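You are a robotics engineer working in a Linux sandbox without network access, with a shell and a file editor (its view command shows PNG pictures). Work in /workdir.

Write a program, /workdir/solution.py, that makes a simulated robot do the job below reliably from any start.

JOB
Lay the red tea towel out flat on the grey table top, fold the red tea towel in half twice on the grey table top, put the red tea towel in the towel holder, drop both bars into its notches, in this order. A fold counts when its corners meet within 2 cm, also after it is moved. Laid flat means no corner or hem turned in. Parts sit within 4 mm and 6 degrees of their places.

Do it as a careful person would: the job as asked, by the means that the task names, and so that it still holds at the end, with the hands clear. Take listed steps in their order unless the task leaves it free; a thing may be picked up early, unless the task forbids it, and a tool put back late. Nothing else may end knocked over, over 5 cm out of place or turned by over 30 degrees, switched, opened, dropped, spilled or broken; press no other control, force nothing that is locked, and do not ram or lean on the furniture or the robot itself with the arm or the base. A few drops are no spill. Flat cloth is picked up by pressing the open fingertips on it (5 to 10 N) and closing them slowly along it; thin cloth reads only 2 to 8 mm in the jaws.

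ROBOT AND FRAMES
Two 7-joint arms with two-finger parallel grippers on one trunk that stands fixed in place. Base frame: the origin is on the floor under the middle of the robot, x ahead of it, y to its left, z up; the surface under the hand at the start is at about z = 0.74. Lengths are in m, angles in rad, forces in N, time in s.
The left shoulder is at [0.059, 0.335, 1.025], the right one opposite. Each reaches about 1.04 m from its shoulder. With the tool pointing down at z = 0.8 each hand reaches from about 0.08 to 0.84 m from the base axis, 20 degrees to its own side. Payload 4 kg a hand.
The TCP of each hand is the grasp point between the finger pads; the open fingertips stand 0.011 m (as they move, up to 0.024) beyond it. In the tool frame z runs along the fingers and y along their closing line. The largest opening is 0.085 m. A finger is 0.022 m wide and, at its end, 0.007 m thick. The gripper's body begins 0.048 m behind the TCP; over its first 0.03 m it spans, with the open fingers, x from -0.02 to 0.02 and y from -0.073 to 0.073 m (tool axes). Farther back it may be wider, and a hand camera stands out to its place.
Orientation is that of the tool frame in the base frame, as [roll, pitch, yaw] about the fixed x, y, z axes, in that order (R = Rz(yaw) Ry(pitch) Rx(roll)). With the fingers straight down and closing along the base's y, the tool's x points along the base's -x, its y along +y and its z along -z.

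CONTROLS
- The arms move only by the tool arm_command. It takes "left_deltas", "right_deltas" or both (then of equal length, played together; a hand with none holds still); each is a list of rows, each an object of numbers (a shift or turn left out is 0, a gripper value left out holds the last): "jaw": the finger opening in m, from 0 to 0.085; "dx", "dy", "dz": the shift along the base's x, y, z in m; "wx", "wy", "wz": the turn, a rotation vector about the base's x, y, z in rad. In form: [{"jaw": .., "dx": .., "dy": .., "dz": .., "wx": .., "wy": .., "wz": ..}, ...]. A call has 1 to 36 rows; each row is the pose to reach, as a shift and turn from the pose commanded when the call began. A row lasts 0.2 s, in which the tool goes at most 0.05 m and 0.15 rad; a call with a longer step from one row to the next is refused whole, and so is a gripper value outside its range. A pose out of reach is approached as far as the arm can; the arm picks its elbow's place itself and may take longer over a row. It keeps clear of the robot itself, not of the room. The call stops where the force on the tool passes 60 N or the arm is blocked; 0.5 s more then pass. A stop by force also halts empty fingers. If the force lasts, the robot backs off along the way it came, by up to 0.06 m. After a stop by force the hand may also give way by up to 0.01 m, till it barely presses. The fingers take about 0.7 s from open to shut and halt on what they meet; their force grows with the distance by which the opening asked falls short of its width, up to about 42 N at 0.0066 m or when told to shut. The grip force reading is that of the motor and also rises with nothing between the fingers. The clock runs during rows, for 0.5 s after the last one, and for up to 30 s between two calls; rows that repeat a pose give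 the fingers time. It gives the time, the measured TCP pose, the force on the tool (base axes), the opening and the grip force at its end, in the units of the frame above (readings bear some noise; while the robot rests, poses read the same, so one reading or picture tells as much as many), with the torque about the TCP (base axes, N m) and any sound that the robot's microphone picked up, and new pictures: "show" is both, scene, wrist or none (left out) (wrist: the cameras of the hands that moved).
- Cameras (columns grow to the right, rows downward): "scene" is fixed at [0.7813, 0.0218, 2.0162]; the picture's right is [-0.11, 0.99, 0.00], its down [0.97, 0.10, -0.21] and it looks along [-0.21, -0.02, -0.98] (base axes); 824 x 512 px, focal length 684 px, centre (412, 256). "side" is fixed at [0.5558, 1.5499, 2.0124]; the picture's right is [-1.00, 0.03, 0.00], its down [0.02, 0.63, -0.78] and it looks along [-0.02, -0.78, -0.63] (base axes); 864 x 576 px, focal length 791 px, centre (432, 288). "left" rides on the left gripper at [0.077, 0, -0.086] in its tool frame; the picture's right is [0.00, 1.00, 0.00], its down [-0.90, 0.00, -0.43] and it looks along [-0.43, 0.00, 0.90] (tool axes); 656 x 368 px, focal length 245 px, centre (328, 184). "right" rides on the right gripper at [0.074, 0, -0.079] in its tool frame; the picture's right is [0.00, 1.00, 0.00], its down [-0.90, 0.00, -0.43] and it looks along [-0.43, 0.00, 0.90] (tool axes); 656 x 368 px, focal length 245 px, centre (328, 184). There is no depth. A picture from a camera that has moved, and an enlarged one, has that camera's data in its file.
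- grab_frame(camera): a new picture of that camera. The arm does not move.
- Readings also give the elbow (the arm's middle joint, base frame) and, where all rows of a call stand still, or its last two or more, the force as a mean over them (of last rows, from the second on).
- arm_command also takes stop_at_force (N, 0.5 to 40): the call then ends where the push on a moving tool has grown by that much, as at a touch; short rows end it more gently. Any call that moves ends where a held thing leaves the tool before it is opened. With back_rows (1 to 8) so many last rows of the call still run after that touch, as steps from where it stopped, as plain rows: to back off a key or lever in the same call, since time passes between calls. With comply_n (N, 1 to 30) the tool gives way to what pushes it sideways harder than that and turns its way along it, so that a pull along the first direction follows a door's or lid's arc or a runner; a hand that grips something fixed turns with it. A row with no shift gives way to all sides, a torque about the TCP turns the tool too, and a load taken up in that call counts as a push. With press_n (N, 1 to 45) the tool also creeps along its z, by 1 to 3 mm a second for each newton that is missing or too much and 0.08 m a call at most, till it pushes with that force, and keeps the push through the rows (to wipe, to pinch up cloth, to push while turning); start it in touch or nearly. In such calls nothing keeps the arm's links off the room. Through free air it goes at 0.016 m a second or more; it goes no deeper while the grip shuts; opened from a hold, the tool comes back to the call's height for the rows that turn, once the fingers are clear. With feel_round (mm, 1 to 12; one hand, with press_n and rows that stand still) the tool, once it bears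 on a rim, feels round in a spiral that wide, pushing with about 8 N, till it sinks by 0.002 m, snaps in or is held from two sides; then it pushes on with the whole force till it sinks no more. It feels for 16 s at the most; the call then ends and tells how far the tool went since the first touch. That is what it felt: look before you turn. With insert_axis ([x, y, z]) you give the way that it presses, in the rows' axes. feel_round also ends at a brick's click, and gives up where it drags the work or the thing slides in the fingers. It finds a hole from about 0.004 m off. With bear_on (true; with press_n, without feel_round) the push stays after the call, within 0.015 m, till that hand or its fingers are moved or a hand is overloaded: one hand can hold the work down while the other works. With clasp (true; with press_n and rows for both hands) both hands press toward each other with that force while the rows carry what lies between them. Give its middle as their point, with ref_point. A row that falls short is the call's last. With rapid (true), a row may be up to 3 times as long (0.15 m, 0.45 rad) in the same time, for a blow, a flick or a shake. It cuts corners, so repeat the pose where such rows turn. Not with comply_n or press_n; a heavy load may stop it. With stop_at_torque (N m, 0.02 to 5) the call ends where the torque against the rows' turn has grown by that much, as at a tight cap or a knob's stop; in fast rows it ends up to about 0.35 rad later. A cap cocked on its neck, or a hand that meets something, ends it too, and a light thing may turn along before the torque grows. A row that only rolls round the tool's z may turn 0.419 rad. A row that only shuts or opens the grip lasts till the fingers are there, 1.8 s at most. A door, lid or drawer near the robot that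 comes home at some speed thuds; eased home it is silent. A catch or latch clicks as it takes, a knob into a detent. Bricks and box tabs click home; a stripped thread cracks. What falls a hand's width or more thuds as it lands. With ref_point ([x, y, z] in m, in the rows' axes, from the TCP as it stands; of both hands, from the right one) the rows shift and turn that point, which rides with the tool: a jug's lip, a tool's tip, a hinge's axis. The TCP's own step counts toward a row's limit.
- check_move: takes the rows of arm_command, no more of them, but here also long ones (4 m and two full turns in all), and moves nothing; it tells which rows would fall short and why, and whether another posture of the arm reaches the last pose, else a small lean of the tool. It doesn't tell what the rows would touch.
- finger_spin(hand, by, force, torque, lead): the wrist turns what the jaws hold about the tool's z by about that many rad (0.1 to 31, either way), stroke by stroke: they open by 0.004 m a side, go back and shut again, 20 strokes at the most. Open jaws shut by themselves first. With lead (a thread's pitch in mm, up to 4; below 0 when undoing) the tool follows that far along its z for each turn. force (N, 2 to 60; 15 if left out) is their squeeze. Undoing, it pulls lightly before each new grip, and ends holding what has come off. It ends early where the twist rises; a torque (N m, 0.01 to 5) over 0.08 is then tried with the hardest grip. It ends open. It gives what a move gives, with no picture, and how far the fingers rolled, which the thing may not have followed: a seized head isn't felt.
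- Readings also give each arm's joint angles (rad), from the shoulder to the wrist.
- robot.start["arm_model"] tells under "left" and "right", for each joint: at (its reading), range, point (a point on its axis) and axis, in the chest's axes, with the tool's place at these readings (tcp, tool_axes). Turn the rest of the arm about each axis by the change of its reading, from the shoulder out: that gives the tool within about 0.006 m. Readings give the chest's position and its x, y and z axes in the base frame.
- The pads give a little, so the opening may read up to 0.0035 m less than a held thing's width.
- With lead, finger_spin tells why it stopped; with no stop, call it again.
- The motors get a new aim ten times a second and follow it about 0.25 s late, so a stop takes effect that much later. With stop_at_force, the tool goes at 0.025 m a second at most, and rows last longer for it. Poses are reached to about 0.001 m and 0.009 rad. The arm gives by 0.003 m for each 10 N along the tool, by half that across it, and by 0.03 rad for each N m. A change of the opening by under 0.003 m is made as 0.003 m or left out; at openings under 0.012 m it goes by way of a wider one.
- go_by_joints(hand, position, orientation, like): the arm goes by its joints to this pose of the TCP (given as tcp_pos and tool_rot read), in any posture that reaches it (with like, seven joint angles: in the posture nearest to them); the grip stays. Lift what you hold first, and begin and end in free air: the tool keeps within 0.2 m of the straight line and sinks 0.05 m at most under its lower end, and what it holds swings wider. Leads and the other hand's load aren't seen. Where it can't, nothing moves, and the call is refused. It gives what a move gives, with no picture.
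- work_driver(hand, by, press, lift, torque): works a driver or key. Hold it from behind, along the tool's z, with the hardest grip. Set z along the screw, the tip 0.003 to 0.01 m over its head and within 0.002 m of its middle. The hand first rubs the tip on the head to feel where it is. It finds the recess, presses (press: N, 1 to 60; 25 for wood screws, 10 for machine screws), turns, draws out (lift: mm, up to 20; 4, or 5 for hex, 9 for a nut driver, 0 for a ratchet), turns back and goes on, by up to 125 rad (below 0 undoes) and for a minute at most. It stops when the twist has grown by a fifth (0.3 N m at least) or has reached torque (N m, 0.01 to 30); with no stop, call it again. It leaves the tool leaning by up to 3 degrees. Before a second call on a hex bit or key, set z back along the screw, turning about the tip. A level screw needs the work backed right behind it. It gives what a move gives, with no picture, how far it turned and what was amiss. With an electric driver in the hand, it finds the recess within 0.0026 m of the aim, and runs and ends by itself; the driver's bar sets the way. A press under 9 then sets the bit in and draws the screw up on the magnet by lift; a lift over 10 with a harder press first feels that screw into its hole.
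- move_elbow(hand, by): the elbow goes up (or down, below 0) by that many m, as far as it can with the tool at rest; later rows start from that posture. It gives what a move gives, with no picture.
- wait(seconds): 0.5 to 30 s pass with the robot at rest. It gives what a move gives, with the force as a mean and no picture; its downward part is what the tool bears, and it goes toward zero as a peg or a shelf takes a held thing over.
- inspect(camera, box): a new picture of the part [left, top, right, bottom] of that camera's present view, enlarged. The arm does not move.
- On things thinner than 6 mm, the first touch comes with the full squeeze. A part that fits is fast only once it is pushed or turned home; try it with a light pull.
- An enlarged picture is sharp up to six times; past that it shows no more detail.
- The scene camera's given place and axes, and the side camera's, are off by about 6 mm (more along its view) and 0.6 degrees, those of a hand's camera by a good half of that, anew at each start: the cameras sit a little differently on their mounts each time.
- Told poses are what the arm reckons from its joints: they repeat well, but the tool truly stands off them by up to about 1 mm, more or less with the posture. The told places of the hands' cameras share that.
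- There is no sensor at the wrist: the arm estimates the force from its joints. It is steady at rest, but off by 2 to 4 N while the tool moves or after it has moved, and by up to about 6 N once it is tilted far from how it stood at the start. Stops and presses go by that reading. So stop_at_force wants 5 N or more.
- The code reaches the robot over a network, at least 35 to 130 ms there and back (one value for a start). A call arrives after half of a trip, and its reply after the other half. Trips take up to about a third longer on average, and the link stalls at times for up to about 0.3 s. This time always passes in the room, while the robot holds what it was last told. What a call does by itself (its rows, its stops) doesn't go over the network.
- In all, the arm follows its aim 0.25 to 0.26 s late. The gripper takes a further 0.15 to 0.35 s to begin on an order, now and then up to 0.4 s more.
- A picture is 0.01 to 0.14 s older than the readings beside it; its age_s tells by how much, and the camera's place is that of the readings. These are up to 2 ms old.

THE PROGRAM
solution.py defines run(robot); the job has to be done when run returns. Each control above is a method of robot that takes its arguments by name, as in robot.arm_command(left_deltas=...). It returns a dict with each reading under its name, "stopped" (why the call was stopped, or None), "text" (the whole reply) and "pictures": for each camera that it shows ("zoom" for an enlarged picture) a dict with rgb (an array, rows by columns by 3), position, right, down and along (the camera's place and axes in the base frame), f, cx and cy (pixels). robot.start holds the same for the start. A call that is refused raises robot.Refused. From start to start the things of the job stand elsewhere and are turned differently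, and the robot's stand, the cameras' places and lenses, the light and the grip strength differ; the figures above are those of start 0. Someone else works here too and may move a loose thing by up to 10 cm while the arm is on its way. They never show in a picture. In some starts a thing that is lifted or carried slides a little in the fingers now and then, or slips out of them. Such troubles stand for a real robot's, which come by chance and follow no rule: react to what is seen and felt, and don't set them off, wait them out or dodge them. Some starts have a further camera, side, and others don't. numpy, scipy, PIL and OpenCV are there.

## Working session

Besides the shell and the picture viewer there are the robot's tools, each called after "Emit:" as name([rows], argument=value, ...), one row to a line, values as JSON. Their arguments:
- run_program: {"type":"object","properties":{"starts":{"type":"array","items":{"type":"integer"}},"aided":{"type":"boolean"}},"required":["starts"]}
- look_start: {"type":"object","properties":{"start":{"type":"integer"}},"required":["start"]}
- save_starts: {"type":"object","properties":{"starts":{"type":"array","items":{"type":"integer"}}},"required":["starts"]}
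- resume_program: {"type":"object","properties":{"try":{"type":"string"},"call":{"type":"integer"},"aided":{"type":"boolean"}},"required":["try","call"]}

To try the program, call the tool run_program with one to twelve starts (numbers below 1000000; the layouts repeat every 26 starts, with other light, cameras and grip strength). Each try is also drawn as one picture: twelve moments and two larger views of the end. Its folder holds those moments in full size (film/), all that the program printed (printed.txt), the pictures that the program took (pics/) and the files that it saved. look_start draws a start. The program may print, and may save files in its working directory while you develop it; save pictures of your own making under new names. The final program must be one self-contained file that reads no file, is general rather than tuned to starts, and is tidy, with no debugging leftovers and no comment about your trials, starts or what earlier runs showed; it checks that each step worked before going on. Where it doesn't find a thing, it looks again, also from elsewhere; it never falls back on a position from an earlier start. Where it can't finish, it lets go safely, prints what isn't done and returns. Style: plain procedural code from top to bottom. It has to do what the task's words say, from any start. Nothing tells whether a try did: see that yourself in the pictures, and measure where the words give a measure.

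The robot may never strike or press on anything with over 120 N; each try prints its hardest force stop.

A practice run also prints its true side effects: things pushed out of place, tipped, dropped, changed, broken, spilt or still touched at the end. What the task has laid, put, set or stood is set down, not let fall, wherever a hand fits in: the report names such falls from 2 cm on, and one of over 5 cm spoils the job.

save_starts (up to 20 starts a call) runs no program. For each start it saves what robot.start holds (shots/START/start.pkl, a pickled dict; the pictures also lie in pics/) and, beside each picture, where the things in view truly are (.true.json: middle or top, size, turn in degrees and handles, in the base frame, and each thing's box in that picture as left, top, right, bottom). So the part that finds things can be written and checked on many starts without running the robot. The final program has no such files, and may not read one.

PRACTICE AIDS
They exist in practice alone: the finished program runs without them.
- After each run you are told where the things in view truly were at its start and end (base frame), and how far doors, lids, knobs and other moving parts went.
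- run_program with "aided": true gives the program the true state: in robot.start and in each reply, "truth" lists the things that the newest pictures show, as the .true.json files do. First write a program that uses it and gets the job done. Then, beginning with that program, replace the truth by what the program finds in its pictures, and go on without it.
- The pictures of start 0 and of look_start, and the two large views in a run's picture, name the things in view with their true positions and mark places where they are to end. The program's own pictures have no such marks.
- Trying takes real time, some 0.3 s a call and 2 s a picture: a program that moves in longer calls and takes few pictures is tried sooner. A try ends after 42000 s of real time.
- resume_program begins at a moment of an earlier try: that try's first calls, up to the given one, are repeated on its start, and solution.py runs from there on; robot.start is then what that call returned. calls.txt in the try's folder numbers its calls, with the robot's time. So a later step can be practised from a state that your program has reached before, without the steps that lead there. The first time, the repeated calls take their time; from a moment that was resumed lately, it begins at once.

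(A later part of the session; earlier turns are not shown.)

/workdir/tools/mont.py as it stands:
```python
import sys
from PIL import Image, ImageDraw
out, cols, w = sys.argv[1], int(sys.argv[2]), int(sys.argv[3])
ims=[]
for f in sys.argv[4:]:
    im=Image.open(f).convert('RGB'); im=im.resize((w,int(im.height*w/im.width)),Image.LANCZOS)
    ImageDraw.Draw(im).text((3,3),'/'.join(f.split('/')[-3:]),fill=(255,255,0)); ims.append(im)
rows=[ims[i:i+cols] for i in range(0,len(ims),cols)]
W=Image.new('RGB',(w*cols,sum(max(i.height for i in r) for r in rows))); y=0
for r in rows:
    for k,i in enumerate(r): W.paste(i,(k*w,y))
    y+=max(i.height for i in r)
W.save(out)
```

```bash
cd /workdir; cat cloth.py
```

```text
# ---------------------------------------------------------------- handling cloth

def finger_short(jaw):
    """How far the open fingertips stay behind the place of the shut ones."""
    return 0.013 * (jaw / 0.085) ** 2.3


def level_lean(hand, xy, yaw, most=0.5):
    """A lean about the closing line that reaches xy, so that both fingertips meet the table together."""
    return reach_lean(hand, at(xy, 0.0), way=along(yaw), most=most)


def side_yaw(hand):
    """The yaw at which the hand's camera stands toward the other hand."""
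    return math.pi - SIDE[hand] * math.pi / 2


def zone_view(pics, height=0.002):
    table = S["table"]
    return cloth_view(pics, np.array([table["near"] - 0.03, table["middle"] - 0.42]), np.array([table["far"], table["left"] + 0.03]), height)


def survey_pictures(x=None):
    """Looks at the free part of the table with both hands' cameras."""
    table = S["table"]
    x = table["front"] + 0.13 if x is None else x
    return list(look({h: {**over(h, np.array([x, table["middle"] + SIDE[h] * 0.16]), side_yaw(h), 0.47), "jaw": 0.085} for h in HANDS}).values())


def survey():
    pics = survey_pictures()
    view = zone_view(pics)
    show("survey", view, find_tips(view) if view else (), pics=pics); st("survey")
    if view is None:
        raise Retry("the towel is not seen")
    return {**view, "pics": pics}


def close_look(aims):
    """Looks closely at a tip with each hand, (tip, yaw) for each, and gives the tips as seen from there."""
    pics = look({h: {**over(h, t["point"] + 0.02 * t["inward"], yaw, 0.225, 0.24), "jaw": 0.07} for h, (t, yaw) in aims.items()})
    found = {}
    for hand, (tip, _) in aims.items():
        view = cloth_view([pics[hand]], tip["point"] - 0.14, tip["point"] + 0.14)
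        tips = find_tips(view) if view else []
        show("close" + hand[0], view, tips, pics=[pics[hand]])
        tips = [t for t in tips if norm(t["point"] - tip["point"]) < 0.035 and t["inward"] @ tip["inward"] > 0.5]
        if tips:
            found[hand] = min(tips, key=lambda t: norm(t["point"] - tip["point"]))
        elif view is not None and np.min(np.linalg.norm(view["outline"][view["free"]] - tip["point"], axis=1), initial=1.0) < 0.012:
            found[hand] = tip
        else:
            raise Retry("the towel is not where it was")
    return found


def find_mount(pics, xy):
    """The shift and turn of a hand's camera at which its pictures of the spread towel round xy agree best."""
    x, y = np.meshgrid(*(np.arange(c - 0.18, c + 0.18, 0.003) for c in xy), indexing="ij")
    grid = np.stack([x, y, np.full_like(x, TOP + 0.002)], -1)
    doubt, fix = np.array([0.004, 0.004, 0.012, 0.006, 0.006, 0.006]), np.zeros(6)

    def misfit(fix, blur, shown=None):
        rgb, seen = map(np.array, zip(*(sample(remounted(pic, fix * doubt), grid) for pic in pics)))
        shown = ndimage.binary_erosion(seen, np.ones((1, 4 * blur + 1, 4 * blur + 1))) if shown is None else shown
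        red = ndimage.gaussian_filter(np.log((rgb[..., 0] + 6) / (rgb[..., 1] + 6)), (0, blur, blur))
        return (red - (red * shown).sum(0) / np.maximum(shown.sum(0), 1))[shown], shown

    for blur in (4, 4, 4, 3, 3, 2, 2, 1, 1, 1, 1):
        error, shown = misfit(fix, blur)
        slopes = np.array([(misfit(fix + 0.1 * step, blur, shown)[0] - error) / 0.1 for step in np.eye(6)])
        weighted = slopes / (error.var() + error ** 2) / (60 * blur ** 2)
        fix = fix - np.linalg.solve(weighted @ slopes.T + np.eye(6), weighted @ error + fix)
    log("mount", (fix * doubt).round(4).tolist(), float(error.std()))
    return fix * doubt if np.abs(fix).max() < 4 else np.zeros(6)


def calibrate(view):
    """Finds how the hands' cameras sit on their mounts, from pictures of the spread towel at several yaws and heights."""
    spots = {h: view["middle"] + [0.0, SIDE[h] * 0.16] for h in HANDS}
    shots = [look({h: over(h, spots[h], side_yaw(h) + SIDE[h] * by, height, 0.2) for h in HANDS})
             for by, height in ((0.0, 0.26), (math.pi / 2, 0.3), (math.pi, 0.26), (math.pi, 0.44), (math.pi / 2, 0.44))]
    pickle.dump((shots, view["pics"], spots), open("calib.pkl", "wb"))
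    S["mount"] = {h: find_mount([shot[h] for shot in shots] + [pic], spots[h]) for h, pic in zip(HANDS, view["pics"])}
    S["calibrated"] = True


def edge_from(view, origin, way, band=0.03):
    """How far the outline lies from origin along way."""
    line = view["outline"] - origin
    far = line @ way
    far = far[(np.abs(line @ across(way)) < band) & (far > 0)]
    return float(np.median(far)) if len(far) else 0.0


def outline_box(view, way):
    """The rectangle that fits the outline, its length about along way, and how far the outline falls short of it or spills over it."""
    angle = math.radians(cv2.minAreaRect(view["outline"].astype(np.float32))[2])
    way, middle = along(heading(way) + wrap(angle - heading(way), math.pi / 2)), view["middle"]
    for _ in range(3):
        ahead, behind = (edge_from(view, middle, s * way, 0.06) for s in (1, -1))
        length, middle = ahead + behind, middle + way * (ahead - behind) / 2
        cuts = [middle + s * way * 0.33 * length for s in (1, -1)]
        sides = np.array([[edge_from(view, cut, s * across(way), 0.12 * length) for s in (1, -1)] for cut in cuts])
        cuts = [cut + across(way) * (left - right) / 2 for cut, (left, right) in zip(cuts, sides)]
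        middle, way, breadth = np.mean(cuts, 0), unit(cuts[0] - cuts[1]), sides.sum() / 2
    own = (view["outline"] - middle) @ np.array([way, across(way)]).T
    out = np.max(np.abs(own) - [length / 2, breadth / 2], axis=1)
    blunt = [np.min(np.linalg.norm(own - [u * length / 2, v * breadth / 2], axis=1)) for u in (-1, 1) for v in (-1, 1)]
    box = {"view": view, "middle": middle, "way": way, "length": length, "breadth": breadth, "short": max(-out.min(), 0.7 * max(blunt)), "spill": out.max(),
           "blunt": max(blunt)}
    log("box", middle, round(math.degrees(heading(way)), 1), *(round(float(box[k]), 4) for k in ("length", "breadth", "short", "spill")), np.array(blunt), np.ptp(own, axis=0), "free", float(view["free"].mean()))
    return box


def measure(view, height):
    """Looks at both ends of the spread towel from close above; gives the rectangle that fits it."""
    box = outline_box(view, [0.0, 1.0])
    by = heading(box["way"]) - math.pi / 2
    pics = look({h: over(h, box["middle"] + SIDE[h] * box["way"] * 0.2, side_yaw(h) + by, 0.27, 0.2) for h in HANDS})
    pics = view["pics"] + list(pics.values())
    view = zone_view(pics, height)
    if view is None:
        raise Retry("the towel is not where it was")
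    show("measure", view, pics=pics); log("gaps", gaps())
    return outline_box(view, box["way"])


def shut(jobs):
    """Presses the open fingers down and shuts them while the inner one stays. A job is (inward, gap)."""
    parts = [1.0] * 5 + list(np.linspace(1, 0, 8)[1:]) + [0.0]
    play({h: [{**S[h], "jaw": gap * k, "tip": S[h]["tip"] + np.r_[inward * gap * (1 - k) / 2, 0.0]} for k in parts] for h, (inward, gap) in jobs.items()}, press_n=7)
    st("shut")
    return all(width(hand) > FIRM for hand in jobs)


def pinch(jobs, aside=0.0):
    """Takes the cloth's edge, the outer finger starting just off it. A job is (edge, inward, depth, yaw)."""
    goals, grips = {}, {}
    for hand, (edge, inward, depth, yaw) in jobs.items():
        gap = depth + 0.012
        closing = across(along(yaw)) * np.sign(across(along(yaw)) @ inward)
        xy = edge + inward * depth - closing * gap / 2
        lean = reach_lean(hand, at(xy, 0.0), (0.0, aside), along(yaw), 0.75)
        lean = reach_lean(hand, at(xy, 0.0)) if lean is None else lean
        if lean is None:
            raise Retry("the towel is out of reach")
        low = 0.007 - finger_short(gap) + 0.011 * math.sin(norm(lean))
        goals[hand] = [{"tip": at(xy, 0.06), "yaw": yaw, "lean": lean, "jaw": gap}, {"tip": at(xy, 0.018)}, {"tip": at(xy, low)}]
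        grips[hand] = (closing, gap)
    move(goals, speed=0.18)
    return shut(grips)


def lifts(hands):
    """Lifts what the hands have pinched a little; if one has no firm hold, they set it down again and let go."""
    spots = {h: S[h]["tip"] for h in hands}
    if all(width(hand) > FIRM for hand in hands):
        try:
            move({h: {"tip": at(spots[h], 0.075)} for h in hands}, speed=0.13, hold=1)
        except Retry as why:
            log("   lift:", str(why)[:70], [width(h) for h in hands])
        if all(holds(hand) for hand in hands):
            return True
        move({h: {"tip": at(spots[h], 0.012)} for h in hands}, speed=0.13)
    log("weak")
    let_go(hands)
    return False


def check_hold(*hands):
    for hand in hands:
        if not holds(hand):
            raise Retry("the %s hand is empty" % hand)


def let_go(hands=HANDS, jaw=0.04):
    """Opens the hands where they are and lifts them clear."""
    move({h: [{"jaw": jaw}, {}, {}, {}, {"tip": at(S[h]["tip"], max(0.1, S[h]["tip"][2] - TOP))}] for h in hands})


def put_down():
    """Draws whatever cloth still hangs from the hands well onto the table, and lets go."""
    hands = [h for h in HANDS if holds(h) and S[h]["tip"][2] > TOP + 0.05]
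    if len(hands) == 1:
        hand, table = hands[0], S["table"]
        move({OTHER[hand]: [{"jaw": 0.04}, {"tip": S[OTHER[hand]]["tip"] + [0.0, -SIDE[hand] * 0.1, 0.08]}, park(OTHER[hand], table["middle"])]})
        move({hand: [{"tip": at([table["front"] + x, table["middle"]], z), "lean": (0.0, 0.0)} for x, z in ((0.1, 0.55), (0.2, 0.2), (0.3, 0.04))]})
    elif hands:
        shift = at([S["table"]["front"] + 0.25, S["table"]["middle"]], 0.04) - (S["left"]["tip"] + S["right"]["tip"]) / 2
        move({h: [{"tip": S[h]["tip"] + shift * [0.5, 1.0, 0.0]}, {"tip": S[h]["tip"] + shift}] for h in HANDS})
    let_go()


def recover():
    """Puts down what is held; arms that have got into an awkward posture first go back to the one they began in."""
    for _ in range(2):
        try:
            put_down()
            if all(abs(joints_of(hand)[2]) < 1.3 for hand in HANDS):
                return
        except Retry as why:
            log("   recover:", str(why)[:70])
        go_home()


def pull_taut(most):
    """Draws the hands apart along y until the cloth pulls; gives the span."""
    span = abs(S["left"]["tip"][1] - S["right"]["tip"][1])
    if most > span:
        move({h: {"tip": S[h]["tip"] + [0.0, SIDE[h] * (most - span) / 2, 0.0]} for h in HANDS}, speed=0.025, stop_at_force=5)
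    check_hold(*HANDS)
    return norm(tip_of("left") - tip_of("right"))


def pair(x, height, span, y=None, **more):
    """Goals for two hands that hold a line along y."""
    y = S["table"]["middle"] if y is None else y
    return {h: {"tip": at([x, y + SIDE[h] * span / 2], height), **more} for h in HANDS}


def together(*pairs):
    return {h: [p[h] for p in pairs] for h in HANDS}


def tip_yaw(hand, tip):
    """The yaw that pinches a tip so that the cloth will face the other hand at yaw pi, and how far reach turns it aside."""
    middle = heading(at(tip["point"], 0.0) - SHOULDER[hand]) + math.pi
    for by in sorted(np.arange(-3.1, 3.11, 0.1), key=abs):
        yaw = middle + wrap(heading(tip["inward"]) - SIDE[hand] * math.pi / 2 + by - middle)
        if abs(yaw - middle) < math.pi - 0.25 and level_lean(hand, tip["point"], yaw) is not None:
            return yaw, abs(by)
    return middle, math.pi


def take_tip(hand, tip):
    """Pinches a tip of the towel along its middle line."""
    for depth in (0.04, 0.046, 0.052):
        tip = close_look({hand: (tip, tip_yaw(hand, tip)[0])})[hand]
        pinch({hand: (tip["point"], tip["inward"], depth, tip_yaw(hand, tip)[0])})
        if lifts([hand]):
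            return
    raise Retry("a tip of the towel cannot be pinched")


def park(hand, y):
    """The goal where a hand waits while the other one works round y."""
    y = SIDE[hand] * max(SIDE[hand] * y + 0.33, 0.1)
    return {"tip": at([S["table"]["front"] + 0.02, y], 0.25), "lean": (0.0, 0.0), "yaw": math.pi}


def draw_in(span, length, end, low=0.01, y=None):
    """Lets the held cloth hang beyond the table's near edge and draws it in over that edge, until the hands are at x = end."""
    near = S["table"]["near"]
    legs = [pair(x, z, span, y) for x, z in ((near - 0.04, length + 0.04), (near - 0.04, max(0.08, length - 0.13)), (near + 0.04, 0.065),
                                               (min(near + 0.13, end - 0.03), max(low, 0.028)), (end - 0.01, max(low, 0.016)), (end, low))]
    for leg in legs:
        for hand in HANDS:
            leg[hand]["lean"] = (0.0, 0.0)
    move(together(*legs[:2]), speed=0.2); st("over")
    check_hold(*HANDS)
    move(together(*legs[2:]), speed=0.17)
    check_hold(*HANDS); st("laid")


def take_lowest(holder):
    """Hangs the towel from one hand, draws it in over the table's edge and takes its free end with the other hand."""
    near, middle = S["table"]["near"], S["table"]["middle"]
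    taker, side = OTHER[holder], SIDE[holder]
    y = np.clip(0.0, middle - 0.15, middle + 0.15)
    move({holder: [{"tip": at(S[holder]["tip"], 0.2), "lean": (0.0, 0.0)}, {"tip": at([near + 0.12, y], 0.6), "yaw": side_yaw(holder)}],
          taker: park(taker, y)})
    check_hold(holder); st("hang")
    move({holder: [{"tip": at([max(near - 0.07, 0.19), y], height)} for height in (0.6, 0.4)]}, speed=0.2); st("over")
    spot = np.array([near + 0.12, y + side * 0.03])
    reply = move({holder: [{"tip": at([near + 0.1, y + side * 0.03], 0.3)}, {"tip": at([near + 0.43, y + side * 0.15], 0.3)}, {}],
                  taker: [{}, {"yaw": side_yaw(holder), "jaw": 0.06}, over(taker, spot, side_yaw(holder), 0.307)]}, speed=0.2, show="wrist")
    check_hold(holder); st("strip")
    view = zone_view([reply["pictures"][taker]])
    tips = find_tips(view) if view else []
    show("strip", view, tips, pics=[reply["pictures"][taker]])
    if not tips:
        raise Retry("no free end")
    take_tip(taker, max(tips, key=lambda t: norm(t["point"] - S[holder]["tip"][:2]) + 0.04 * t["clean"]))


def stretch(height, slack, most):
    """Raises both hands with the cloth between them and pulls it taut; gives the span."""
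    hang = pair(S["table"]["near"] + 0.08, height, slack, lean=(0.0, 0.0), yaw=math.pi)
    move(hang)
    return pull_taut(most) - 0.007


def lay_diagonal():
    """Lays the towel down doubled along the line between the hands. Gives the hand at which the upper layer's long hem ends."""
    table = S["table"]
    span = stretch(0.33, 0.4, 0.6)
    log("diagonal span", span); st("taut")
    end = max(table["near"] + 0.33, 0.62)
    draw_in(span, 0.29, end, 0.045, table["middle"] + 0.015)
    if span < 0.5:
        return None
    pics = [grab(hand) for hand in HANDS]
    view = zone_view(pics)
    spots = [np.array([end - x, table["middle"] + 0.015 + y]) for x in (0.06, 0.1) for y in (-0.1, -0.05, 0.0, 0.05, 0.1)]
    twist = sum(weave_match(view, spot, [0.0, 1.0]) for spot in spots) if view else 0j
    show("twist", view, marks=spots, pics=pics); log("twist", twist)
    return "left" if twist.imag < 0 else "right"


def hand_over(hand):
    """Sets one hand's end of the towel down and lifts that hand."""
    move({hand: {"tip": at(S[hand]["tip"][:2] - [0.0, SIDE[hand] * 0.025], 0.014)}}, speed=0.1)
    let_go([hand])


def take_peak(hand):
    """Takes the corner of the upper layer that lies on this hand's side; False if no flat corner is there."""
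    held = S[OTHER[hand]]["tip"][:2]
    spot = held + [-0.26, SIDE[hand] * 0.39]
    yaw = side_yaw(OTHER[hand])
    pic = look({hand: {**over(hand, spot, yaw, 0.357), "jaw": 0.07}})[hand]
    view = zone_view([pic])
    tips = find_tips(view) if view else []
    show("peak", view, tips, pics=[pic])
    tips = [t for t in tips if norm(t["point"] - spot) < 0.1 and t["angle"] < 2.0 and t["weave"] > 0.3]
    if tips:
        take_tip(hand, max(tips, key=lambda t: norm(t["point"] - held)))
    return bool(tips)


def open_out(view, tips):
    """Finds a diagonal by letting the towel hang, goes on from there to a long hem, and lays the towel down from that."""
    def merit(choice):
        hand, tip = choice
        return (0.5 * tip["clean"] + tip["plain"] - tip["bulk"] + 4 * norm(tip["point"] - view["middle"]) + 1.5 * tip["point"][0]
                - 0.7 * tip_yaw(hand, tip)[1] - norm(tip["point"] - SHOULDER[hand][:2]))

    holder, tip = max(((h, t) for h in HANDS for t in tips), key=merit)
    move({OTHER[holder]: park(OTHER[holder], tip["point"][1])})
    take_tip(holder, tip)
    for _ in range(3):
        take_lowest(holder)
        keeper = lay_diagonal()
        holder = keeper or OTHER[holder]
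        hand_over(OTHER[holder])
        if keeper and take_peak(OTHER[holder]):
            span = stretch(0.39, 0.38, LONG)
            log("hem span", span); st("taut")
            draw_in(span, SHORT, S["table"]["front"] + SHORT - 0.015, 0.014)
            break
    let_go()


def long_hems(view, tips):
    """The pairs of corners, the left one first, that a straight long hem joins."""
    pairs = []
    for a, b in zip(tips, tips[1:] + tips[:1]):
        a, b = sorted((a, b), key=lambda t: -t["point"][1])
        way = unit(a["point"] - b["point"])
        hem = np.linspace(a["point"], b["point"], 12)
        straight = all(np.min(np.linalg.norm(view["outline"] - p, axis=1)) < 0.045 for p in hem)
        square = all(1.2 < t["angle"] < 2.05 and t["weave"] > 0.3 for t in (a, b))
        if straight and square and way[1] > 0.75 and LONG - 0.06 < norm(a["point"] - b["point"]) < LONG + 0.025:
            pairs.append((a, b))
    return pairs


def lay_from_hem(ends, deeper):
    """Takes a long hem by its corners, lets the towel hang from it, and draws it in over the table's edge."""
    way = unit(ends[0]["point"] - ends[1]["point"])
    inward = across(way) * np.sign(across(way) @ ends[0]["inward"])
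    yaws = {h: side_yaw(h) + heading(way) - math.pi / 2 for h in HANDS}
    tips = close_look({h: (t, yaws[h]) for h, t in zip(HANDS, ends)})
    pinch({h: (t["point"] - SIDE[h] * 0.014 * way, inward, 0.033 + deeper, yaws[h]) for h, t in tips.items()})
    if not lifts(HANDS):
        return False
    span = norm(S["left"]["tip"] - S["right"]["tip"])
    hang = pair(S["table"]["near"] + 0.08, SHORT + 0.04, span - 0.004)
    for hand in HANDS:
        hang[hand].update(yaw=side_yaw(hand), lean=(0.0, 0.0))
    move(hang)
    check_hold(*HANDS)
    draw_in(span - 0.002, SHORT, S["table"]["front"] + SHORT - 0.02, 0.008)
    if inward[0] > 0:
        move({h: [{"jaw": 0.04, "tip": S[h]["tip"] + [0.018, 0.0, 0.0]}, {}, {}, {}, {"tip": S[h]["tip"] + [0.055, 0.0, 0.0]}] for h in HANDS}, speed=0.08)
    let_go()
    return True


def is_flat(box):
    return box["length"] > LONG - 0.016 and box["breadth"] > SHORT + 0.003 and max(box["short"], box["spill"], box["blunt"]) < 0.0105


def lay_flat():
    """Works on the towel until it lies flat with its long hems along y; gives the rectangle that fits it."""
    lays = misses = 0
    for _ in range(P["tries"]):
        try:
            view = survey()
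            spread = view["area"] / (LONG * SHORT)
            log("spread", spread)
            if spread > 0.8 and not S["calibrated"]:
                calibrate(view)
                continue
            if spread > 0.92 and lays >= 2 and is_flat(box := measure(view, 0.002)):
                return box
            tips = find_tips(view)
            hems = long_hems(view, tips)
            log("hems", [(a["point"].round(3).tolist(), b["point"].round(3).tolist()) for a, b in hems])
            if hems and misses < 3 and lays < (5 if spread > 0.8 else 1):
                laid = lay_from_hem(min(hems, key=lambda e: e[0]["point"][0] + e[1]["point"][0]), 0.004 * misses)
                lays, misses = (lays + 1, 0) if laid else (lays, misses + 1)
            else:
                lays = misses = 0
                open_out(view, tips)
        except Retry as why:
            log("again:", why)
            lays = 0
            recover()
    raise Trouble("the towel does not lie flat")
```

```bash
cd /workdir; cat tools/last.sh; bash tools/last.sh 4 480
```

```text
cd /workdir; date; d=$(ls -td runs/0* | head -1); echo $d; tail -n +4 $d/log.txt | grep -v -E "${3:-^   tight}" | cut -c1-200; python3 tools/mont.py /tmp/m.jpg ${1:-4} ${2:-450} $d/v*.jpg
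runs/060_start13
fold end [0.39, 0.414] [0.397, 0.418]
flap lean [0.55, -0.45]
[shut] t=235.2 real=203 l:[0.374, 0.414, 0.746] y90 w=0.006 F=[0.5, 0.0, 7.8] r:[0.39, -0.366, 0.99] y180 w=0.0 F=[-2.0, 1.3, -1.7]
       [[0.265, 0.434, 0.685], [0.276, 0.425, 0.687], [0.28, -0.053, 0.687], [0.274, -0.051, 0.69]] 0.36 0.758 
   watch left joint 7 -1.1076 wall 0.9368
[bent] t=237.7 real=272 l:[0.372, 0.418, 0.747] y90 w=0.0024 F=[-1.4, -2.0, 4.7] r:[0.39, -0.365, 0.99] y180 w=0.0 F=[-1.3, 1.5, -1.5]
       [[0.267, 0.442, 0.693], [0.276, 0.432, 0.693], [0.28, -0.053, 0.687], [0.274, -0.051, 0.69]] 0.35 0.757 
fold end [0.39, 0.414] [0.391, 0.419]
[E2] t=242.1 real=344 l:[0.389, 0.441, 0.873] y90 w=0.06 F=[0.3, 0.8, -2.0] r:[0.39, -0.365, 0.99] y180 w=0.0 F=[-1.5, 1.2, -1.0]
       [[0.265, 0.438, 0.685], [0.275, 0.429, 0.687], [0.281, -0.053, 0.687], [0.275, -0.05, 0.69]] 0.35 0.754 
fold end [0.391, -0.036] [0.396, -0.04]
[shut] t=253.4 real=464 l:[0.374, -0.041, 0.743] y270 w=0.0033 F=[2.7, 0.9, 7.4] r:[0.39, -0.365, 0.99] y180 w=0.0 F=[-1.7, 0.9, -1.0]
       [[0.266, 0.438, 0.685], [0.276, 0.429, 0.687], [0.281, -0.054, 0.687], [0.275, -0.051, 0.69]] 0.35 0.755 
[swing] t=259.3 real=615 l:[0.234, 0.327, 0.861] y129 w=0.0027 F=[0.2, 0.6, -0.9] r:[0.39, -0.365, 0.99] y180 w=0.0 F=[-1.1, 1.4, -1.9]
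       [[0.269, 0.439, 0.669], [0.278, 0.429, 0.671], [0.202, 0.363, 0.706], [0.211, 0.36, 0.709]] 0.2 0.873 
[swing] t=261.3 real=667 l:[0.351, 0.387, 0.858] y95 w=0.0027 F=[-0.7, 0.5, 0.6] r:[0.39, -0.365, 0.99] y180 w=0.0 F=[-1.6, 1.4, -1.8]
       [[0.273, 0.449, 0.669], [0.282, 0.438, 0.672], [0.257, 0.435, 0.742], [0.266, 0.436, 0.742]] 0.19 0.87 
[door] t=263.1 real=712 l:[0.371, 0.42, 0.751] y90 w=0.0027 F=[-1.6, -0.4, 2.2] r:[0.39, -0.365, 0.99] y180 w=0.0 F=[-1.8, 0.7, -1.4]
       [[0.269, 0.453, 0.669], [0.279, 0.443, 0.671], [0.25, 0.439, 0.742], [0.263, 0.442, 0.741]] 0.19 0.769 
[shut] t=270.1 real=882 l:[0.365, 0.419, 0.744] y90 w=0.0033 F=[0.4, 1.6, 7.1] r:[0.39, -0.365, 0.99] y180 w=0.0 F=[-1.8, 0.5, -1.4]
       [[0.27, 0.455, 0.669], [0.279, 0.445, 0.67], [0.241, 0.438, 0.725], [0.264, 0.445, 0.739]] 0.19 0.766 
[try] t=271.4 real=925 l:[0.364, 0.418, 0.777] y90 w=0.0033 F=[0.0, 0.8, -1.2] r:[0.39, -0.365, 0.99] y180 w=0.0 F=[-1.5, 0.6, -1.3]
       [[0.267, 0.456, 0.668], [0.276, 0.445, 0.669], [0.242, 0.439, 0.729], [0.265, 0.446, 0.74]] 0.19 0.798 
fold end [0.372, 0.209] [0.376, 0.236]
[shut] t=283.5 real=1250 l:[0.365, 0.419, 0.748] y90 w=0.0033 F=[-1.3, -0.4, 0.5] r:[0.347, 0.239, 0.744] y90 w=0.0039 F=[0.2, 1.5, 7.2]
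       [[0.265, 0.455, 0.667], [0.274, 0.444, 0.669], [0.241, 0.439, 0.726], [0.264, 0.446, 0.739]] 0.18 0.769 
[hang] t=286.6 real=1318 l:[0.35, 0.219, 0.95] y90 w=0.0033 F=[-0.5, 0.8, -2.4] r:[0.349, 0.037, 0.945] y90 w=0.0039 F=[-1.1, 1.9, -1.6]
       [[0.265, 0.067, 0.685], [0.279, 0.057, 0.694], [0.332, 0.225, 0.818], [0.366, 0.221, 0.84]] 0.12 0.971 
gaps [0.019, 0.041, 0.241, 0.215, 0.217, 0.236]
TROUBLE the arms would meet
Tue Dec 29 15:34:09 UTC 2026
```

View /tmp/m.jpg

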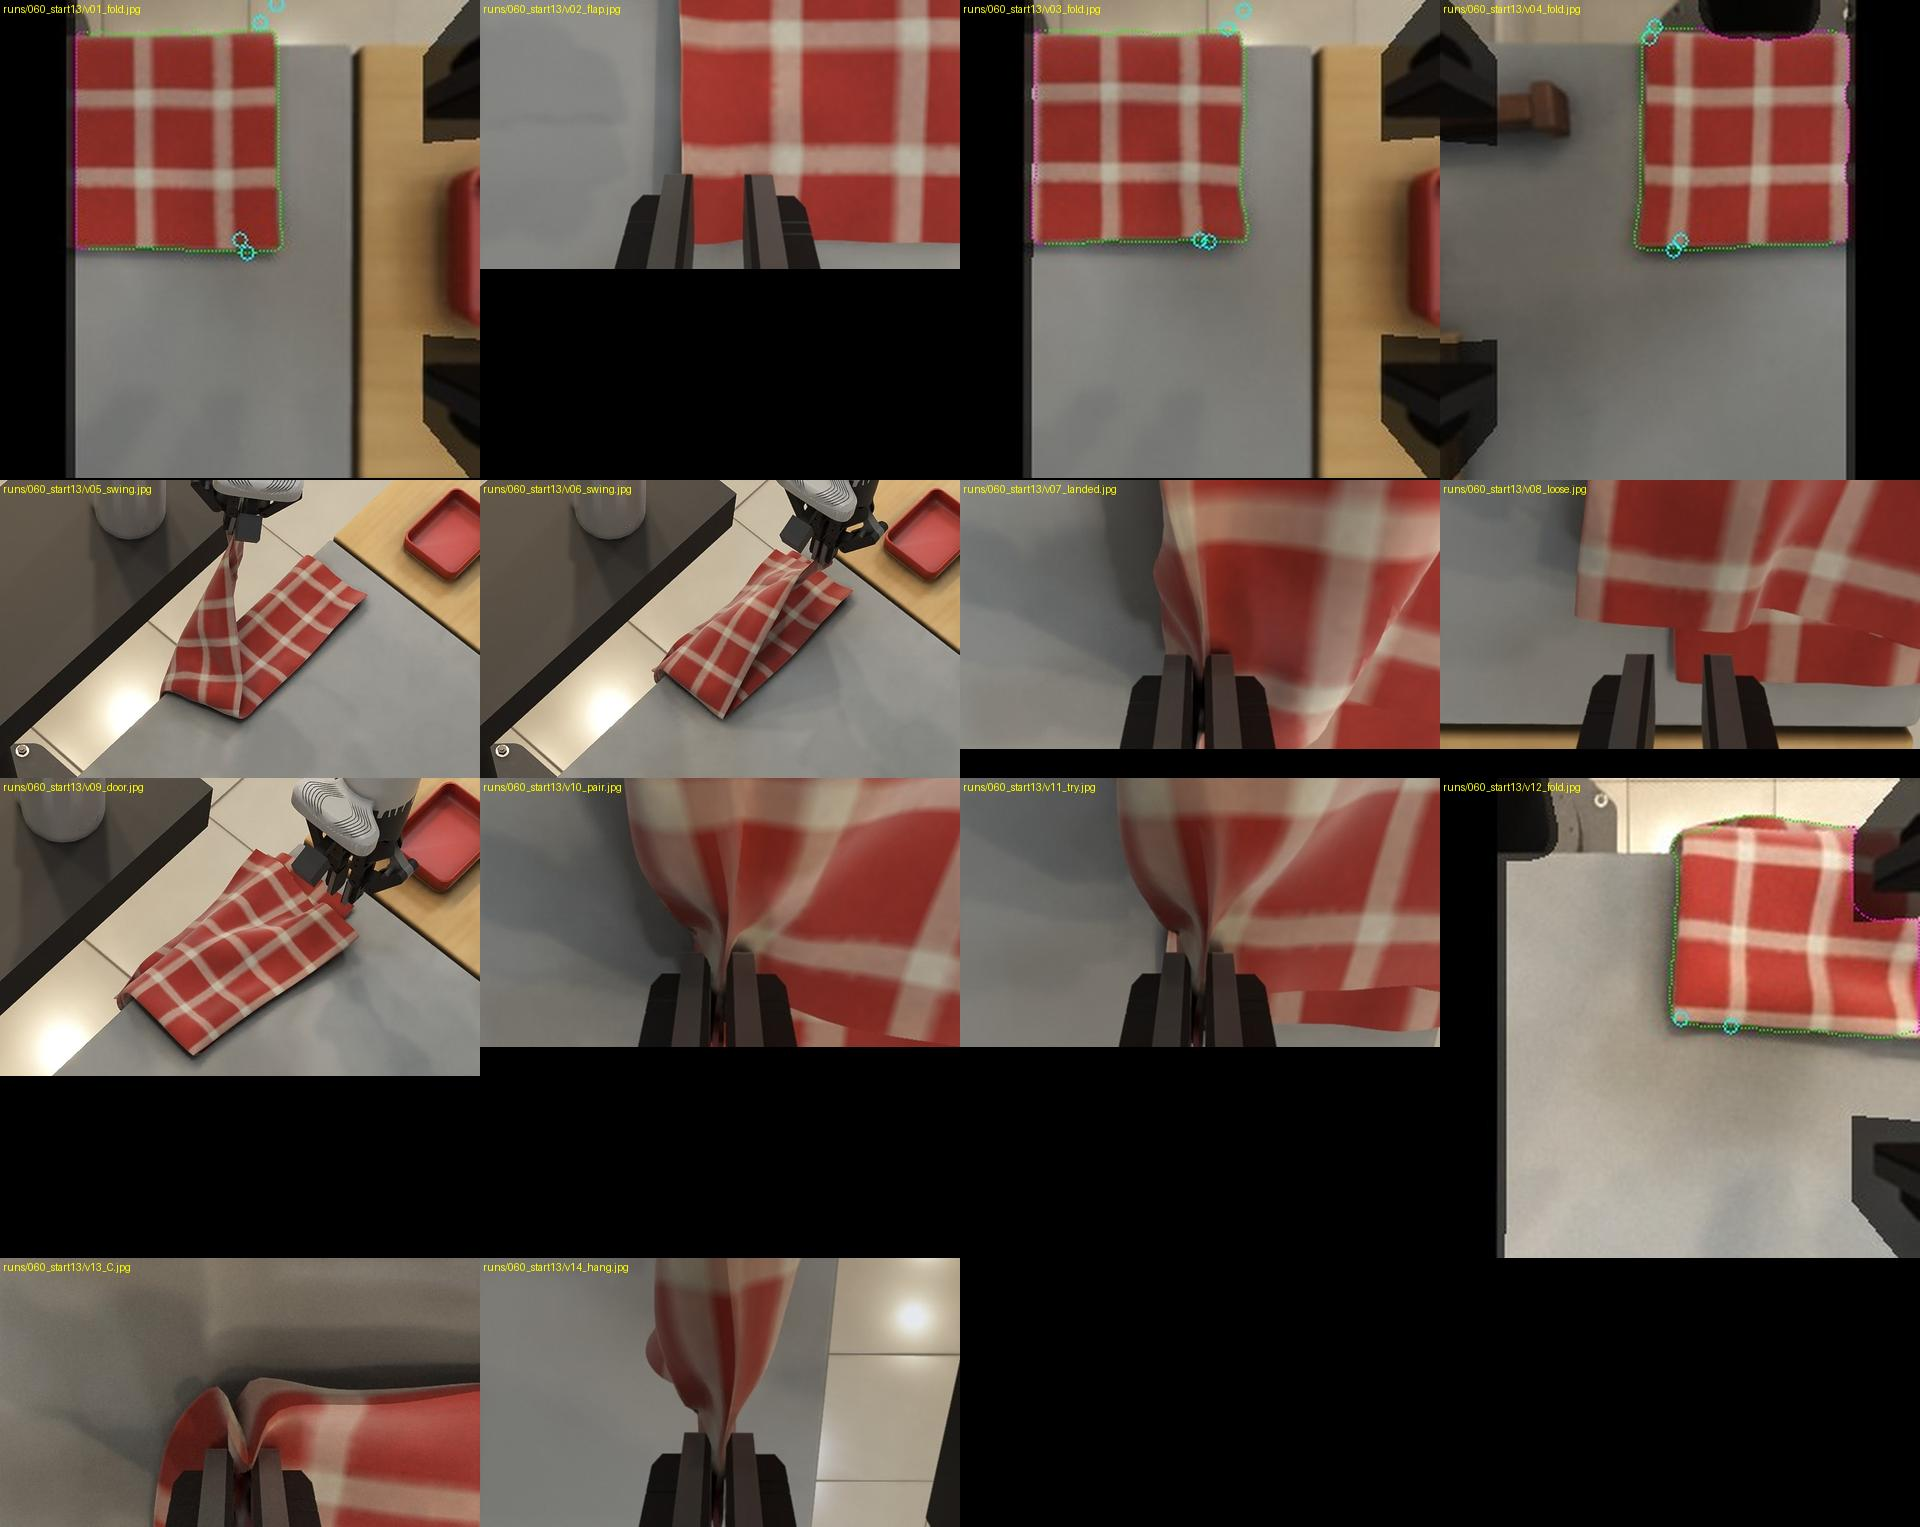

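```bash
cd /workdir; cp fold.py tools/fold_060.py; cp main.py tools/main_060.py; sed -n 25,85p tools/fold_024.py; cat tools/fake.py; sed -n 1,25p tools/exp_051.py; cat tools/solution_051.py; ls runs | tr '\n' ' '
```

```text
    span = norm(S["left"]["tip"] - S["right"]["tip"])
    hang = pair(middle[0], 0.21, span - 0.006)
    for hand in HANDS:
        hang[hand]["yaw"] = side_yaw(hand)
    move(hang, speed=0.15); st("hang")
    draw_in(span - 0.003, SHORT / 2, S["table"]["front"] + SHORT / 2 - 0.01)
    let_go(jaw=0.03)


def abreast(stations, yaws, span):
    """Goals for two close hands that carry a short edge through stations (xy, height, course), leant apart as far as they need."""
    def goal(xy, height, course, leans):
        left = across(along(course))
        return {h: {"tip": at(xy + SIDE[h] * left * span / 2, height), "yaw": yaws[h] + course, "lean": -SIDE[h] * left * lean, "jaw": 0.0}
                for h, lean in zip(HANDS, leans)}

    def cost(station, leans):
        gap = clearance({h: between(h, state, state, 0.0) for h, state in goal(*station, leans).items()})
        return norm(leans) + 0.3 * norm(leans - last) + 50 * max(0.0, 0.022 - gap)

    legs, last = [], np.array([norm(S[h]["lean"]) for h in HANDS])
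    for station in stations:
        last = min((np.array([a, b]) for a in np.arange(0.1, 0.65, 0.1) for b in np.arange(0.1, 0.65, 0.1)), key=lambda leans: cost(station, leans))
        legs.append(goal(*station, last))
    log("leans", np.array([[norm(leg[h]["lean"]) for leg in legs] for h in HANDS]))
    return legs


def second_fold(box):
    """Lifts the doubled towel by its short middle line and draws it in over the table's edge, on a curve toward the holder."""
    middle, way, near = box["middle"], box["way"], S["table"]["near"]
    outer = "left" if middle[1] > -0.04 else "right"
    inner, out = OTHER[outer], -across(way)
    spots = {outer: middle + out * (box["breadth"] / 2 - 0.018), inner: middle - out * (box["breadth"] / 2 - 0.024)}
    yaws = {h: pick_yaw(h, at(spots[h], 0.0), way, near=math.pi) for h in HANDS}
    leans = {outer: -out * 0.15, inner: out * 0.3}
    move({outer: {"tip": at(spots[outer], 0.12), "yaw": yaws[outer], "lean": leans[outer], "jaw": 0.04},
          inner: {"tip": at(spots[inner] - SIDE[outer] * way * 0.12, 0.12), "yaw": yaws[inner], "lean": leans[inner], "jaw": 0.04}})
    pinch_ridge(spots, yaws, leans, gap=0.04)
    span = norm(S["left"]["tip"] - S["right"]["tip"]) - 0.003
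    course = wrap(heading(spots["left"] - spots["right"]) - math.pi / 2)
    entry = np.array([near, max(S["table"]["right"] + 0.33, -0.05)])
    start = (spots["left"] + spots["right"]) / 2
    stations = [(start + part * (entry + [0.08, 0.0] - start), min(0.3, 0.12 + 0.6 * part), course * (1 - part)) for part in np.linspace(0.0, 1.0, 5)]
    stations += [(entry + [x, 0.0], height, 0.0) for x, height in ((-0.035, 0.29), (-0.035, 0.15), (0.04, 0.11))]
    stations += [(entry + [0.1, -0.15] + 0.15 * across(along(c)), 0.1 + 0.02 * c, c) for c in np.linspace(0.0, -math.pi / 4, 4)]
    stations += [(stations[-1][0] + run * along(-math.pi / 4), height, -math.pi / 4) for run, height in ((0.055, 0.045), (0.1, 0.02), (0.115, 0.012))]
    legs = abreast(stations, {h: yaws[h] - course for h in HANDS}, span)
    for part in (legs[:5], legs[5:7], legs[7:]):
        move(together(*part), speed=0.15); st("fold2")
        check_hold(*HANDS)
    let_go(jaw=0.03)
    move({"left": {"tip": at([S["table"]["front"] + 0.05, max(S["table"]["middle"] + 0.25, 0.2)], 0.25), "lean": (0.0, 0.0)}})
    return stations[-1][0] - along(-math.pi / 4) * LONG / 4, along(-math.pi / 4)


def see_stack(middle, way, base=0.0):
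    """Looks at the twice folded towel from above; gives the rectangle that fits it."""
    for _ in range(3):
        pic = look({"right": {**over("right", middle, heading(way) + 1.5 * math.pi, 0.32, 0.2), "jaw": 0.085}})["right"]
        view = cloth_view([pic], middle - 0.3, middle + 0.3, base + 0.008)
# kinematic dry run (least-change IK) of the fold / carry / look / bar motions for all table places
import pickle,sys
for f in ('core','find','cloth','fold','bars','main','dev','exp'): exec(open(f'/workdir/{f}.py').read())
L=[]
def log(*a): L.append(a)
def st(*a): pass
def gaps(): return ''
def trace(*a): pass
def keep(*a): pass
def jw(*a): pass
def edge_middle(box,way,reach): return box['middle']+way*reach
def dump(*a): pass
def watch(*a): pass
def close_look(aims):
    look({h: {**over(h, t["point"] + 0.02 * t["inward"], yaw, 0.225, 0.24), "jaw": 0.07} for h, (t, yaw) in aims.items()}); return {h:t for h,(t,y) in aims.items()}
class Fake:
    class Refused(Exception): pass
    def __init__(s,start):
        s.q={h:np.array(start[h+'_joint angles'],float) for h in HANDS}; s.t=0; s.stat={}; s.jaw=dict.fromkeys(HANDS,0.085); s.grip=0.004
    def rep(s):
        d={'stopped':None,'text':'','time_s':s.t,'chest position':[0,0,1.025],'pictures':{h:{'position':np.zeros(3),'right':UP,'down':UP,'along':UP,'rgb':0} for h in HANDS}}
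        for h in HANDS:
            p,ax,_=arm_at(h,s.q[h]); d.update({h+'_tcp_pos':p[-1],h+'_tool_rot':Rotation.from_matrix(ax).as_euler('xyz'),h+'_width':max(s.grip,s.jaw[h]),h+'_joint angles':s.q[h].tolist()})
        return d
    def grab_frame(s,camera): return s.rep()
    def tally(s):
        x=s.stat; x['gap']=min(x.get('gap',9),clearance(s.q)); x['wall']=min(x.get('wall',9),wall_gap('right',[s.q['right']]))
        for h in HANDS:
            lo,hi=np.transpose(S['arms'][h]['range']); room=np.minimum(s.q[h]-lo,hi-s.q[h])
            if room.min()<x.get('room',(9,))[0]: x['room']=(room.min(),h[0]+str(room.argmin()+1))
    def go_by_joints(s,hand,position,orientation,like):
        dev=norm(arm_at(hand,(s.q[hand]+like)/2)[0][-1]-position); s.stat['dev']=max(s.stat.get('dev',0),dev*(1 if holds(hand) else 0.3)); s.q[hand]=np.array(like); s.stat['n']=s.stat.get('n',0)+1; s.t+=2; s.tally(); return s.rep()
    def arm_command(s,**k):
        hs=[h for h in HANDS if h+'_deltas' in k]; base={h:arm_at(h,s.q[h]) for h in hs}; prev={h:np.zeros(6) for h in hs}; n=len(k[hs[0]+'_deltas']); assert 1<=n<=36
        for i in range(n):
            for h in hs:
                row=k[h+'_deltas'][i]; v=np.array([row[x] for x in ('dx','dy','dz','wx','wy','wz')]); s.jaw[h]=row.get('jaw',s.jaw[h]); assert 0<=s.jaw[h]<=0.085
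                assert norm(v[:3]-prev[h][:3])<=0.05 and norm(turn_vector(turn(v[3:])@turn(prev[h][3:]).T))<=0.15,(v,prev); prev[h]=v
                for _ in range(3):
                    p,ax,J=arm_at(h,s.q[h]); e=np.r_[base[h][0][-1]+v[:3]-p[-1],turn_vector(turn(v[3:])@base[h][1]@ax.T)]
                    s.q[h]=s.q[h]+J.T@np.linalg.solve(J@J.T+1e-5*np.eye(6),e)
            s.tally()
        s.t+=0.2*n+0.5
        return s.rep()
def stage(name,fn):
    S['robot'].stat={}; r=None
    try: r=fn(); err=''
    except Retry as e: err='!!'+str(e)
    x=S['robot'].stat; room=x.get('room',(9,''))
    print(f" {name}:"+(f"g{x['gap']*1000:.0f}" if x.get('gap',9)<0.06 else '')+(f"w{x['wall']*1000:.0f}" if x.get('wall',9)<0.05 else '')+(f"[{room[1]} {room[0]:.2f}]" if room[0]<0.1 else '')+(f"e{x['n']}" if 'n' in x else '')+(f"d{x['dev']*1000:.0f}" if x.get('dev',0)>0.004 else '')+''.join('FLIP' for h in HANDS if abs(S['robot'].q[h][2])>1.4)+err,end='',flush=True); return r
LAY={0:(.578,.026),1:(.678,-.424),4:(.578,-.374),5:(.678,.026),6:(.778,.026),7:(.578,-.174),9:(.728,-.324),10:(.728,-.024),13:(.628,-.024),15:(.678,-.074),17:(.578,-.274),11:(.778,-.224),8:(.628,-.224),14:(.778,-.124)}
def setup(i):
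    tb=LAY[i]; start=pickle.load(open(f'/workdir/shots/{i}/start.pkl','rb')); S['arms']=start['arm_model']; S['now']=start
    for h in HANDS: S.pop(h,None)
    S['robot']=Fake(start); note(S['robot'].rep())
    for h in HANDS: read_hand(h)
    set_table(tb); S['holder']=np.array([tb[0]-.06,tb[1]-.3,0,0]); return tb
if __name__=='__main__':
  only=sys.argv[1].split(',') if len(sys.argv)>1 else None
  for kv in sys.argv[2:]: P[kv.split('=')[0]]=float(kv.split('=')[1])
  want=lambda k: only is None or k in only
  for i in LAY:
    tb=setup(i); T=S['table']; print(tb,end='')
    stage('sv',survey_pictures); m=np.array([T['front']+SHORT/2,T['middle']])
    ends=[dict(point=np.array([T['front']+.02,T['middle']+k*.245]),inward=unit([1,-k]),clean=True) for k in (1,-1)]
    if want('flat'):
      _zv,_ft=zone_view,find_tips
      zone_view=lambda *a:None; show=lambda *a,**k:None
      for holder in HANDS:
        def seq():
            global find_tips,zone_view
            move({OTHER[holder]: park(OTHER[holder], T['middle'])})
            take_tip(holder,dict(point=np.array([tb[0]-.1,T['middle']+.05*SIDE[holder]]),inward=along(1.0+i),clean=True))
            y=np.clip(0.0,T['middle']-.15,T['middle']+.15)
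            find_tips=lambda v:[dict(point=np.array([T['near']+.07,y]),inward=along(0.2*SIDE[holder]),clean=True)]; zone_view=lambda *a:1
            take_lowest(holder); zone_view=lambda *a:None
            lay_diagonal(); k=HANDS[i%2]; hand_over(OTHER[k])
            find_tips=lambda v:[dict(point=S[k]['tip'][:2]+[-.26,-SIDE[k]*.39],inward=unit([1,SIDE[k]*.2]),clean=True,angle=1.5,weave=1)]; zone_view=lambda *a:1
            take_peak(OTHER[k]); zone_view=lambda *a:None
            span=stretch(.39,.38,LONG); draw_in(span,SHORT,T['front']+SHORT-.015,.014); let_go(); survey_pictures()
        stage('open'+holder[0],seq)
      zone_view,find_tips=_zv,_ft
      stage('cal',lambda:[look({h: over(h, m+[0,SIDE[h]*.16], side_yaw(h) + SIDE[h] * by, height, 0.2) for h in HANDS}) for by, height in ((0.0, 0.26), (math.pi / 2, 0.3), (math.pi, 0.26), (math.pi, 0.44), (math.pi / 2, 0.44))]+[survey_pictures(),look({h: over(h, m+[0,SIDE[h]*.2], side_yaw(h), 0.27, 0.2) for h in HANDS})])
      stage('hem',lambda:lay_from_hem(ends,0.0))
      def drop(hs):
        move(pair(T['near']+.08,.39,.38,yaw=math.pi,lean=(0,0),jaw=0.0))
        for h in hs: S[h]['jaw']=0.04
        put_down()
      stage('pd',lambda:[drop(x) for x in ([],['left'],['right'])])
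    if want('fold'):
      stage('f1',lambda:[survey_pictures(),first_fold(dict(middle=m,way=np.array([0,1.]),length=LONG,breadth=SHORT))])
      m=np.array([T['front']+SHORT/4,np.clip(0.05, T['middle'], T['left']-LONG/2-.02)]); survey_pictures(); look({h: over(h, m+[0,SIDE[h]*.2], side_yaw(h), 0.27, 0.2) for h in HANDS})
      def see_stack(hand,middle,way,base=0.0):
        look({hand: {**over(hand, middle, math.pi + wrap(heading(way) - math.pi / 2, math.pi), 0.32, 0.2), "jaw": 0.085}}); return dict(middle=middle,way=way,length=.246,breadth=.178,view=0)
      def fold_point(box,sense,inset): return box['middle']-across(box['way'])*box['breadth']/2+sense*box['way']*(box['length']/2-inset)
      edge_from=lambda *a:.123
      edge_from=lambda v,p,w,b:.247 if b==0.012 else .03 if b==0.01 else .123
      sp=dict(middle=m,way=along(math.pi/2+P.get('skew',0)),length=.494,breadth=.178,view=0)
      edge_from=lambda v,p,w,b:.247 if b==0.012 else .03 if b==0.01 else .053 if b==0.008 else .123
      cloth_view=lambda *a:1; show=lambda *a,**k:None
      e=stage('edge',lambda:to_edge(sp))
      c=stage('door',lambda:second_fold(*e)); print([np.round(l[1],2).tolist() for l in L if l[0]=='flap lean'],end='')
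      g=None if c is None else stage('sq',lambda:square_up(c))
      if g is not None:
        b=stage('lk',lambda:[look({'right':over('right',S['holder'][:2],math.pi,.44,.22)}),see_stack('right',g,np.array([0,-1.]))])
        stage('in',lambda:[into_holder(b[1]),log('END',S['right']['tip'][:2]-S['holder'][:2],S['right']['yaw']),see_stack('right',S['holder'][:2],np.array([0,-1.]))])
        print([(np.round(l[1],3).tolist(),round(math.degrees(l[2])-180)) for l in L if l[0]=='END'][-1:],end='')
        def fb():
            look({"right": over("right", S['holder'][:2] + [0.0, 0.1], math.pi, 0.44, 0.22)}); move({"left": park("left", S["table"]["middle"])})
            pinch_ridge({'right':S['holder'][:2]},[0,1.],.05,.016); move({"right": {"tip": at(S['holder'][:2], 0.55)}}, speed=0.15); put_down()
        stage('fb',fb)
    if want('bars'):
      move({'left':park('left',T['middle'])}); S['robot'].grip=SHAFT; rough_holder=lambda *a:S['holder']
      for side,dx,dy,a in ((-1,-.17,0.05,1.5),(1,-.24,-0.01,1.65)):
        def seq():
            look({'right':{**over('right',S['holder'][:2],math.pi,.44,.22),'jaw':.085}}); look({"right": over("right", S['holder'][:2]-[.2,0], math.pi, 0.4)})
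            bar=np.r_[S['holder'][:2]+[dx,dy],a,0]
            look({"right":over("right", bar[:2], math.pi + wrap(bar[2] + math.pi / 2, math.pi), 0.24, 0.1)})
            set_bar(bar,side); move({"right": [{"jaw": 0.026}, {}, {}, {}]}); rise(0.14)
        stage('bar',seq)
    print([l for l in L if 'winding' in l[0]][:2] or ''); L.clear()
def saved_view(folder):
    import glob
    pics,_=pickle.load(open(sorted(glob.glob(f'/workdir/runs/{folder}/v*_measure.pkl'))[-1],'rb')); return zone_view(pics,0.004)
def jz(h,tag): keep(tag,note(S['robot'].inspect(camera=h,box=[258,150,398,229]))['pictures']['zoom']['rgb'])
def tryit(f,*a,**k):
    try: return f(*a,**k)
    except Retry as e: log('RETRY',str(e)[:70])
def next_variant():
    q=open('/workdir/queue.txt').read().strip().split('\n'); open('/workdir/queue.txt','w').write('\n'.join(q[1:])+'\n')
    log('VARIANT',q[0]); P.update(eval('dict('+q[0]+')'))
def jw(h,tag): keep(tag,note(S['robot'].inspect(camera=h,box=[218,126,438,250]))['pictures']['zoom']['rgb'])
def door(box):
    middle, way, table = box["middle"], box["way"], S["table"]
    out = -across(way)
    hand = "left" if middle[1] > 0 else "right"
    ends = [edge_middle(box, s*way, box["length"]/2) - s*way*P['einset'] for s in (-1,1)]
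    ends = [p + out*edge_from(box['view'],p,out,0.01) for p in ends]
    log('ends',*ends)
    by = heading(out)
    move({OTHER[hand]: {'tip':at([table['front'], middle[1]-SIDE[hand]*0.55],0.25),'yaw':math.pi,'lean':(0,0)}})
    pinch({'left':(ends[1],-out,P['curl'],1.5*math.pi+by)}); jw('left','curl')
    e2=S['left']['tip'][:2]
    move({'left':[{'tip':at(e2,0.007),'lean':out*P['bend']},{'tip':at(e2,0.008),'lean':(0,0)}]},speed=0.1)
    let_go(['left'],jaw=0.014); st('curled'); jw('left','curled')
    pinch({hand:(ends[0],-out,P['regrip'],1.5*math.pi+by)}); jw(hand,'regrip')
for f in ('core','find','cloth','fold','bars','main','dev','exp'): exec(open(f'/workdir/{f}.py').read())
def run(robot):
    restore(robot,'030_start13'); P.update(einset=0.018,pinset=0.02,beyond=0.002,regrip=0.022,pair=0.027,cgrip=0.026,cin=0.028,aside=0.06,high=0.17,past=-0.002,plean=0.0,clean=0.0,curl=0.024,bend=0.5); next_variant()
    try:
        box=outline_box(saved_view('030_start13'),[0,1.])
        rehang(box,*door(box)); st('stack')
    except (Trouble,Retry) as why: log('TROUBLE',why)
002_start0 003_start0 004_start1 004_start10 004_start11 004_start12 004_start2 004_start3 004_start4 004_start5 004_start6 004_start7 004_start8 004_start9 005_start11 005_start18 005_start3 005_start5 005_start7 005_start9 006_start11 007_start11 008_start11 009_start11 010_start11 011_start11 012_start0 012_start18 012_start3 012_start4 012_start7 012_start9 013_start18 014_start18 015_start18 016_start18 017_start18 018_start18 019_start18 020_start18 021_start0 021_start18 021_start3 021_start4 021_start7 021_start9 022_start18 023_start0 023_start1 023_start13 023_start17 023_start6 023_start9 024_start0 024_start13 024_start18 024_start3 024_start4 024_start9 025_start13 026_start13 027_start0 027_start13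 027_start18 027_start3 027_start4 027_start9 028_start11 028_start13 028_start18 028_start4 028_start7 028_start9 029_start0 030_start13 030_start18 030_start3 030_start4 030_start7 030_start9 031_start13 032_start13 033_start13 034_start13 035_start13 036_start13 037_start13 038_start13 039_start13 040_start4 041_start13 042_start13 043_start13 044_start13 045_start0 045_start15 045_start18 045_start3 045_start4 045_start7 046_start13 047_start13 048_start13 049_start13 050_start13 051_start13 052_start13 053_start0 053_start13 053_start18 053_start3 053_start7 053_start9 054_start13 055_start13 056_start13 057_start13 058_start13 059_start13 060_start13 
```

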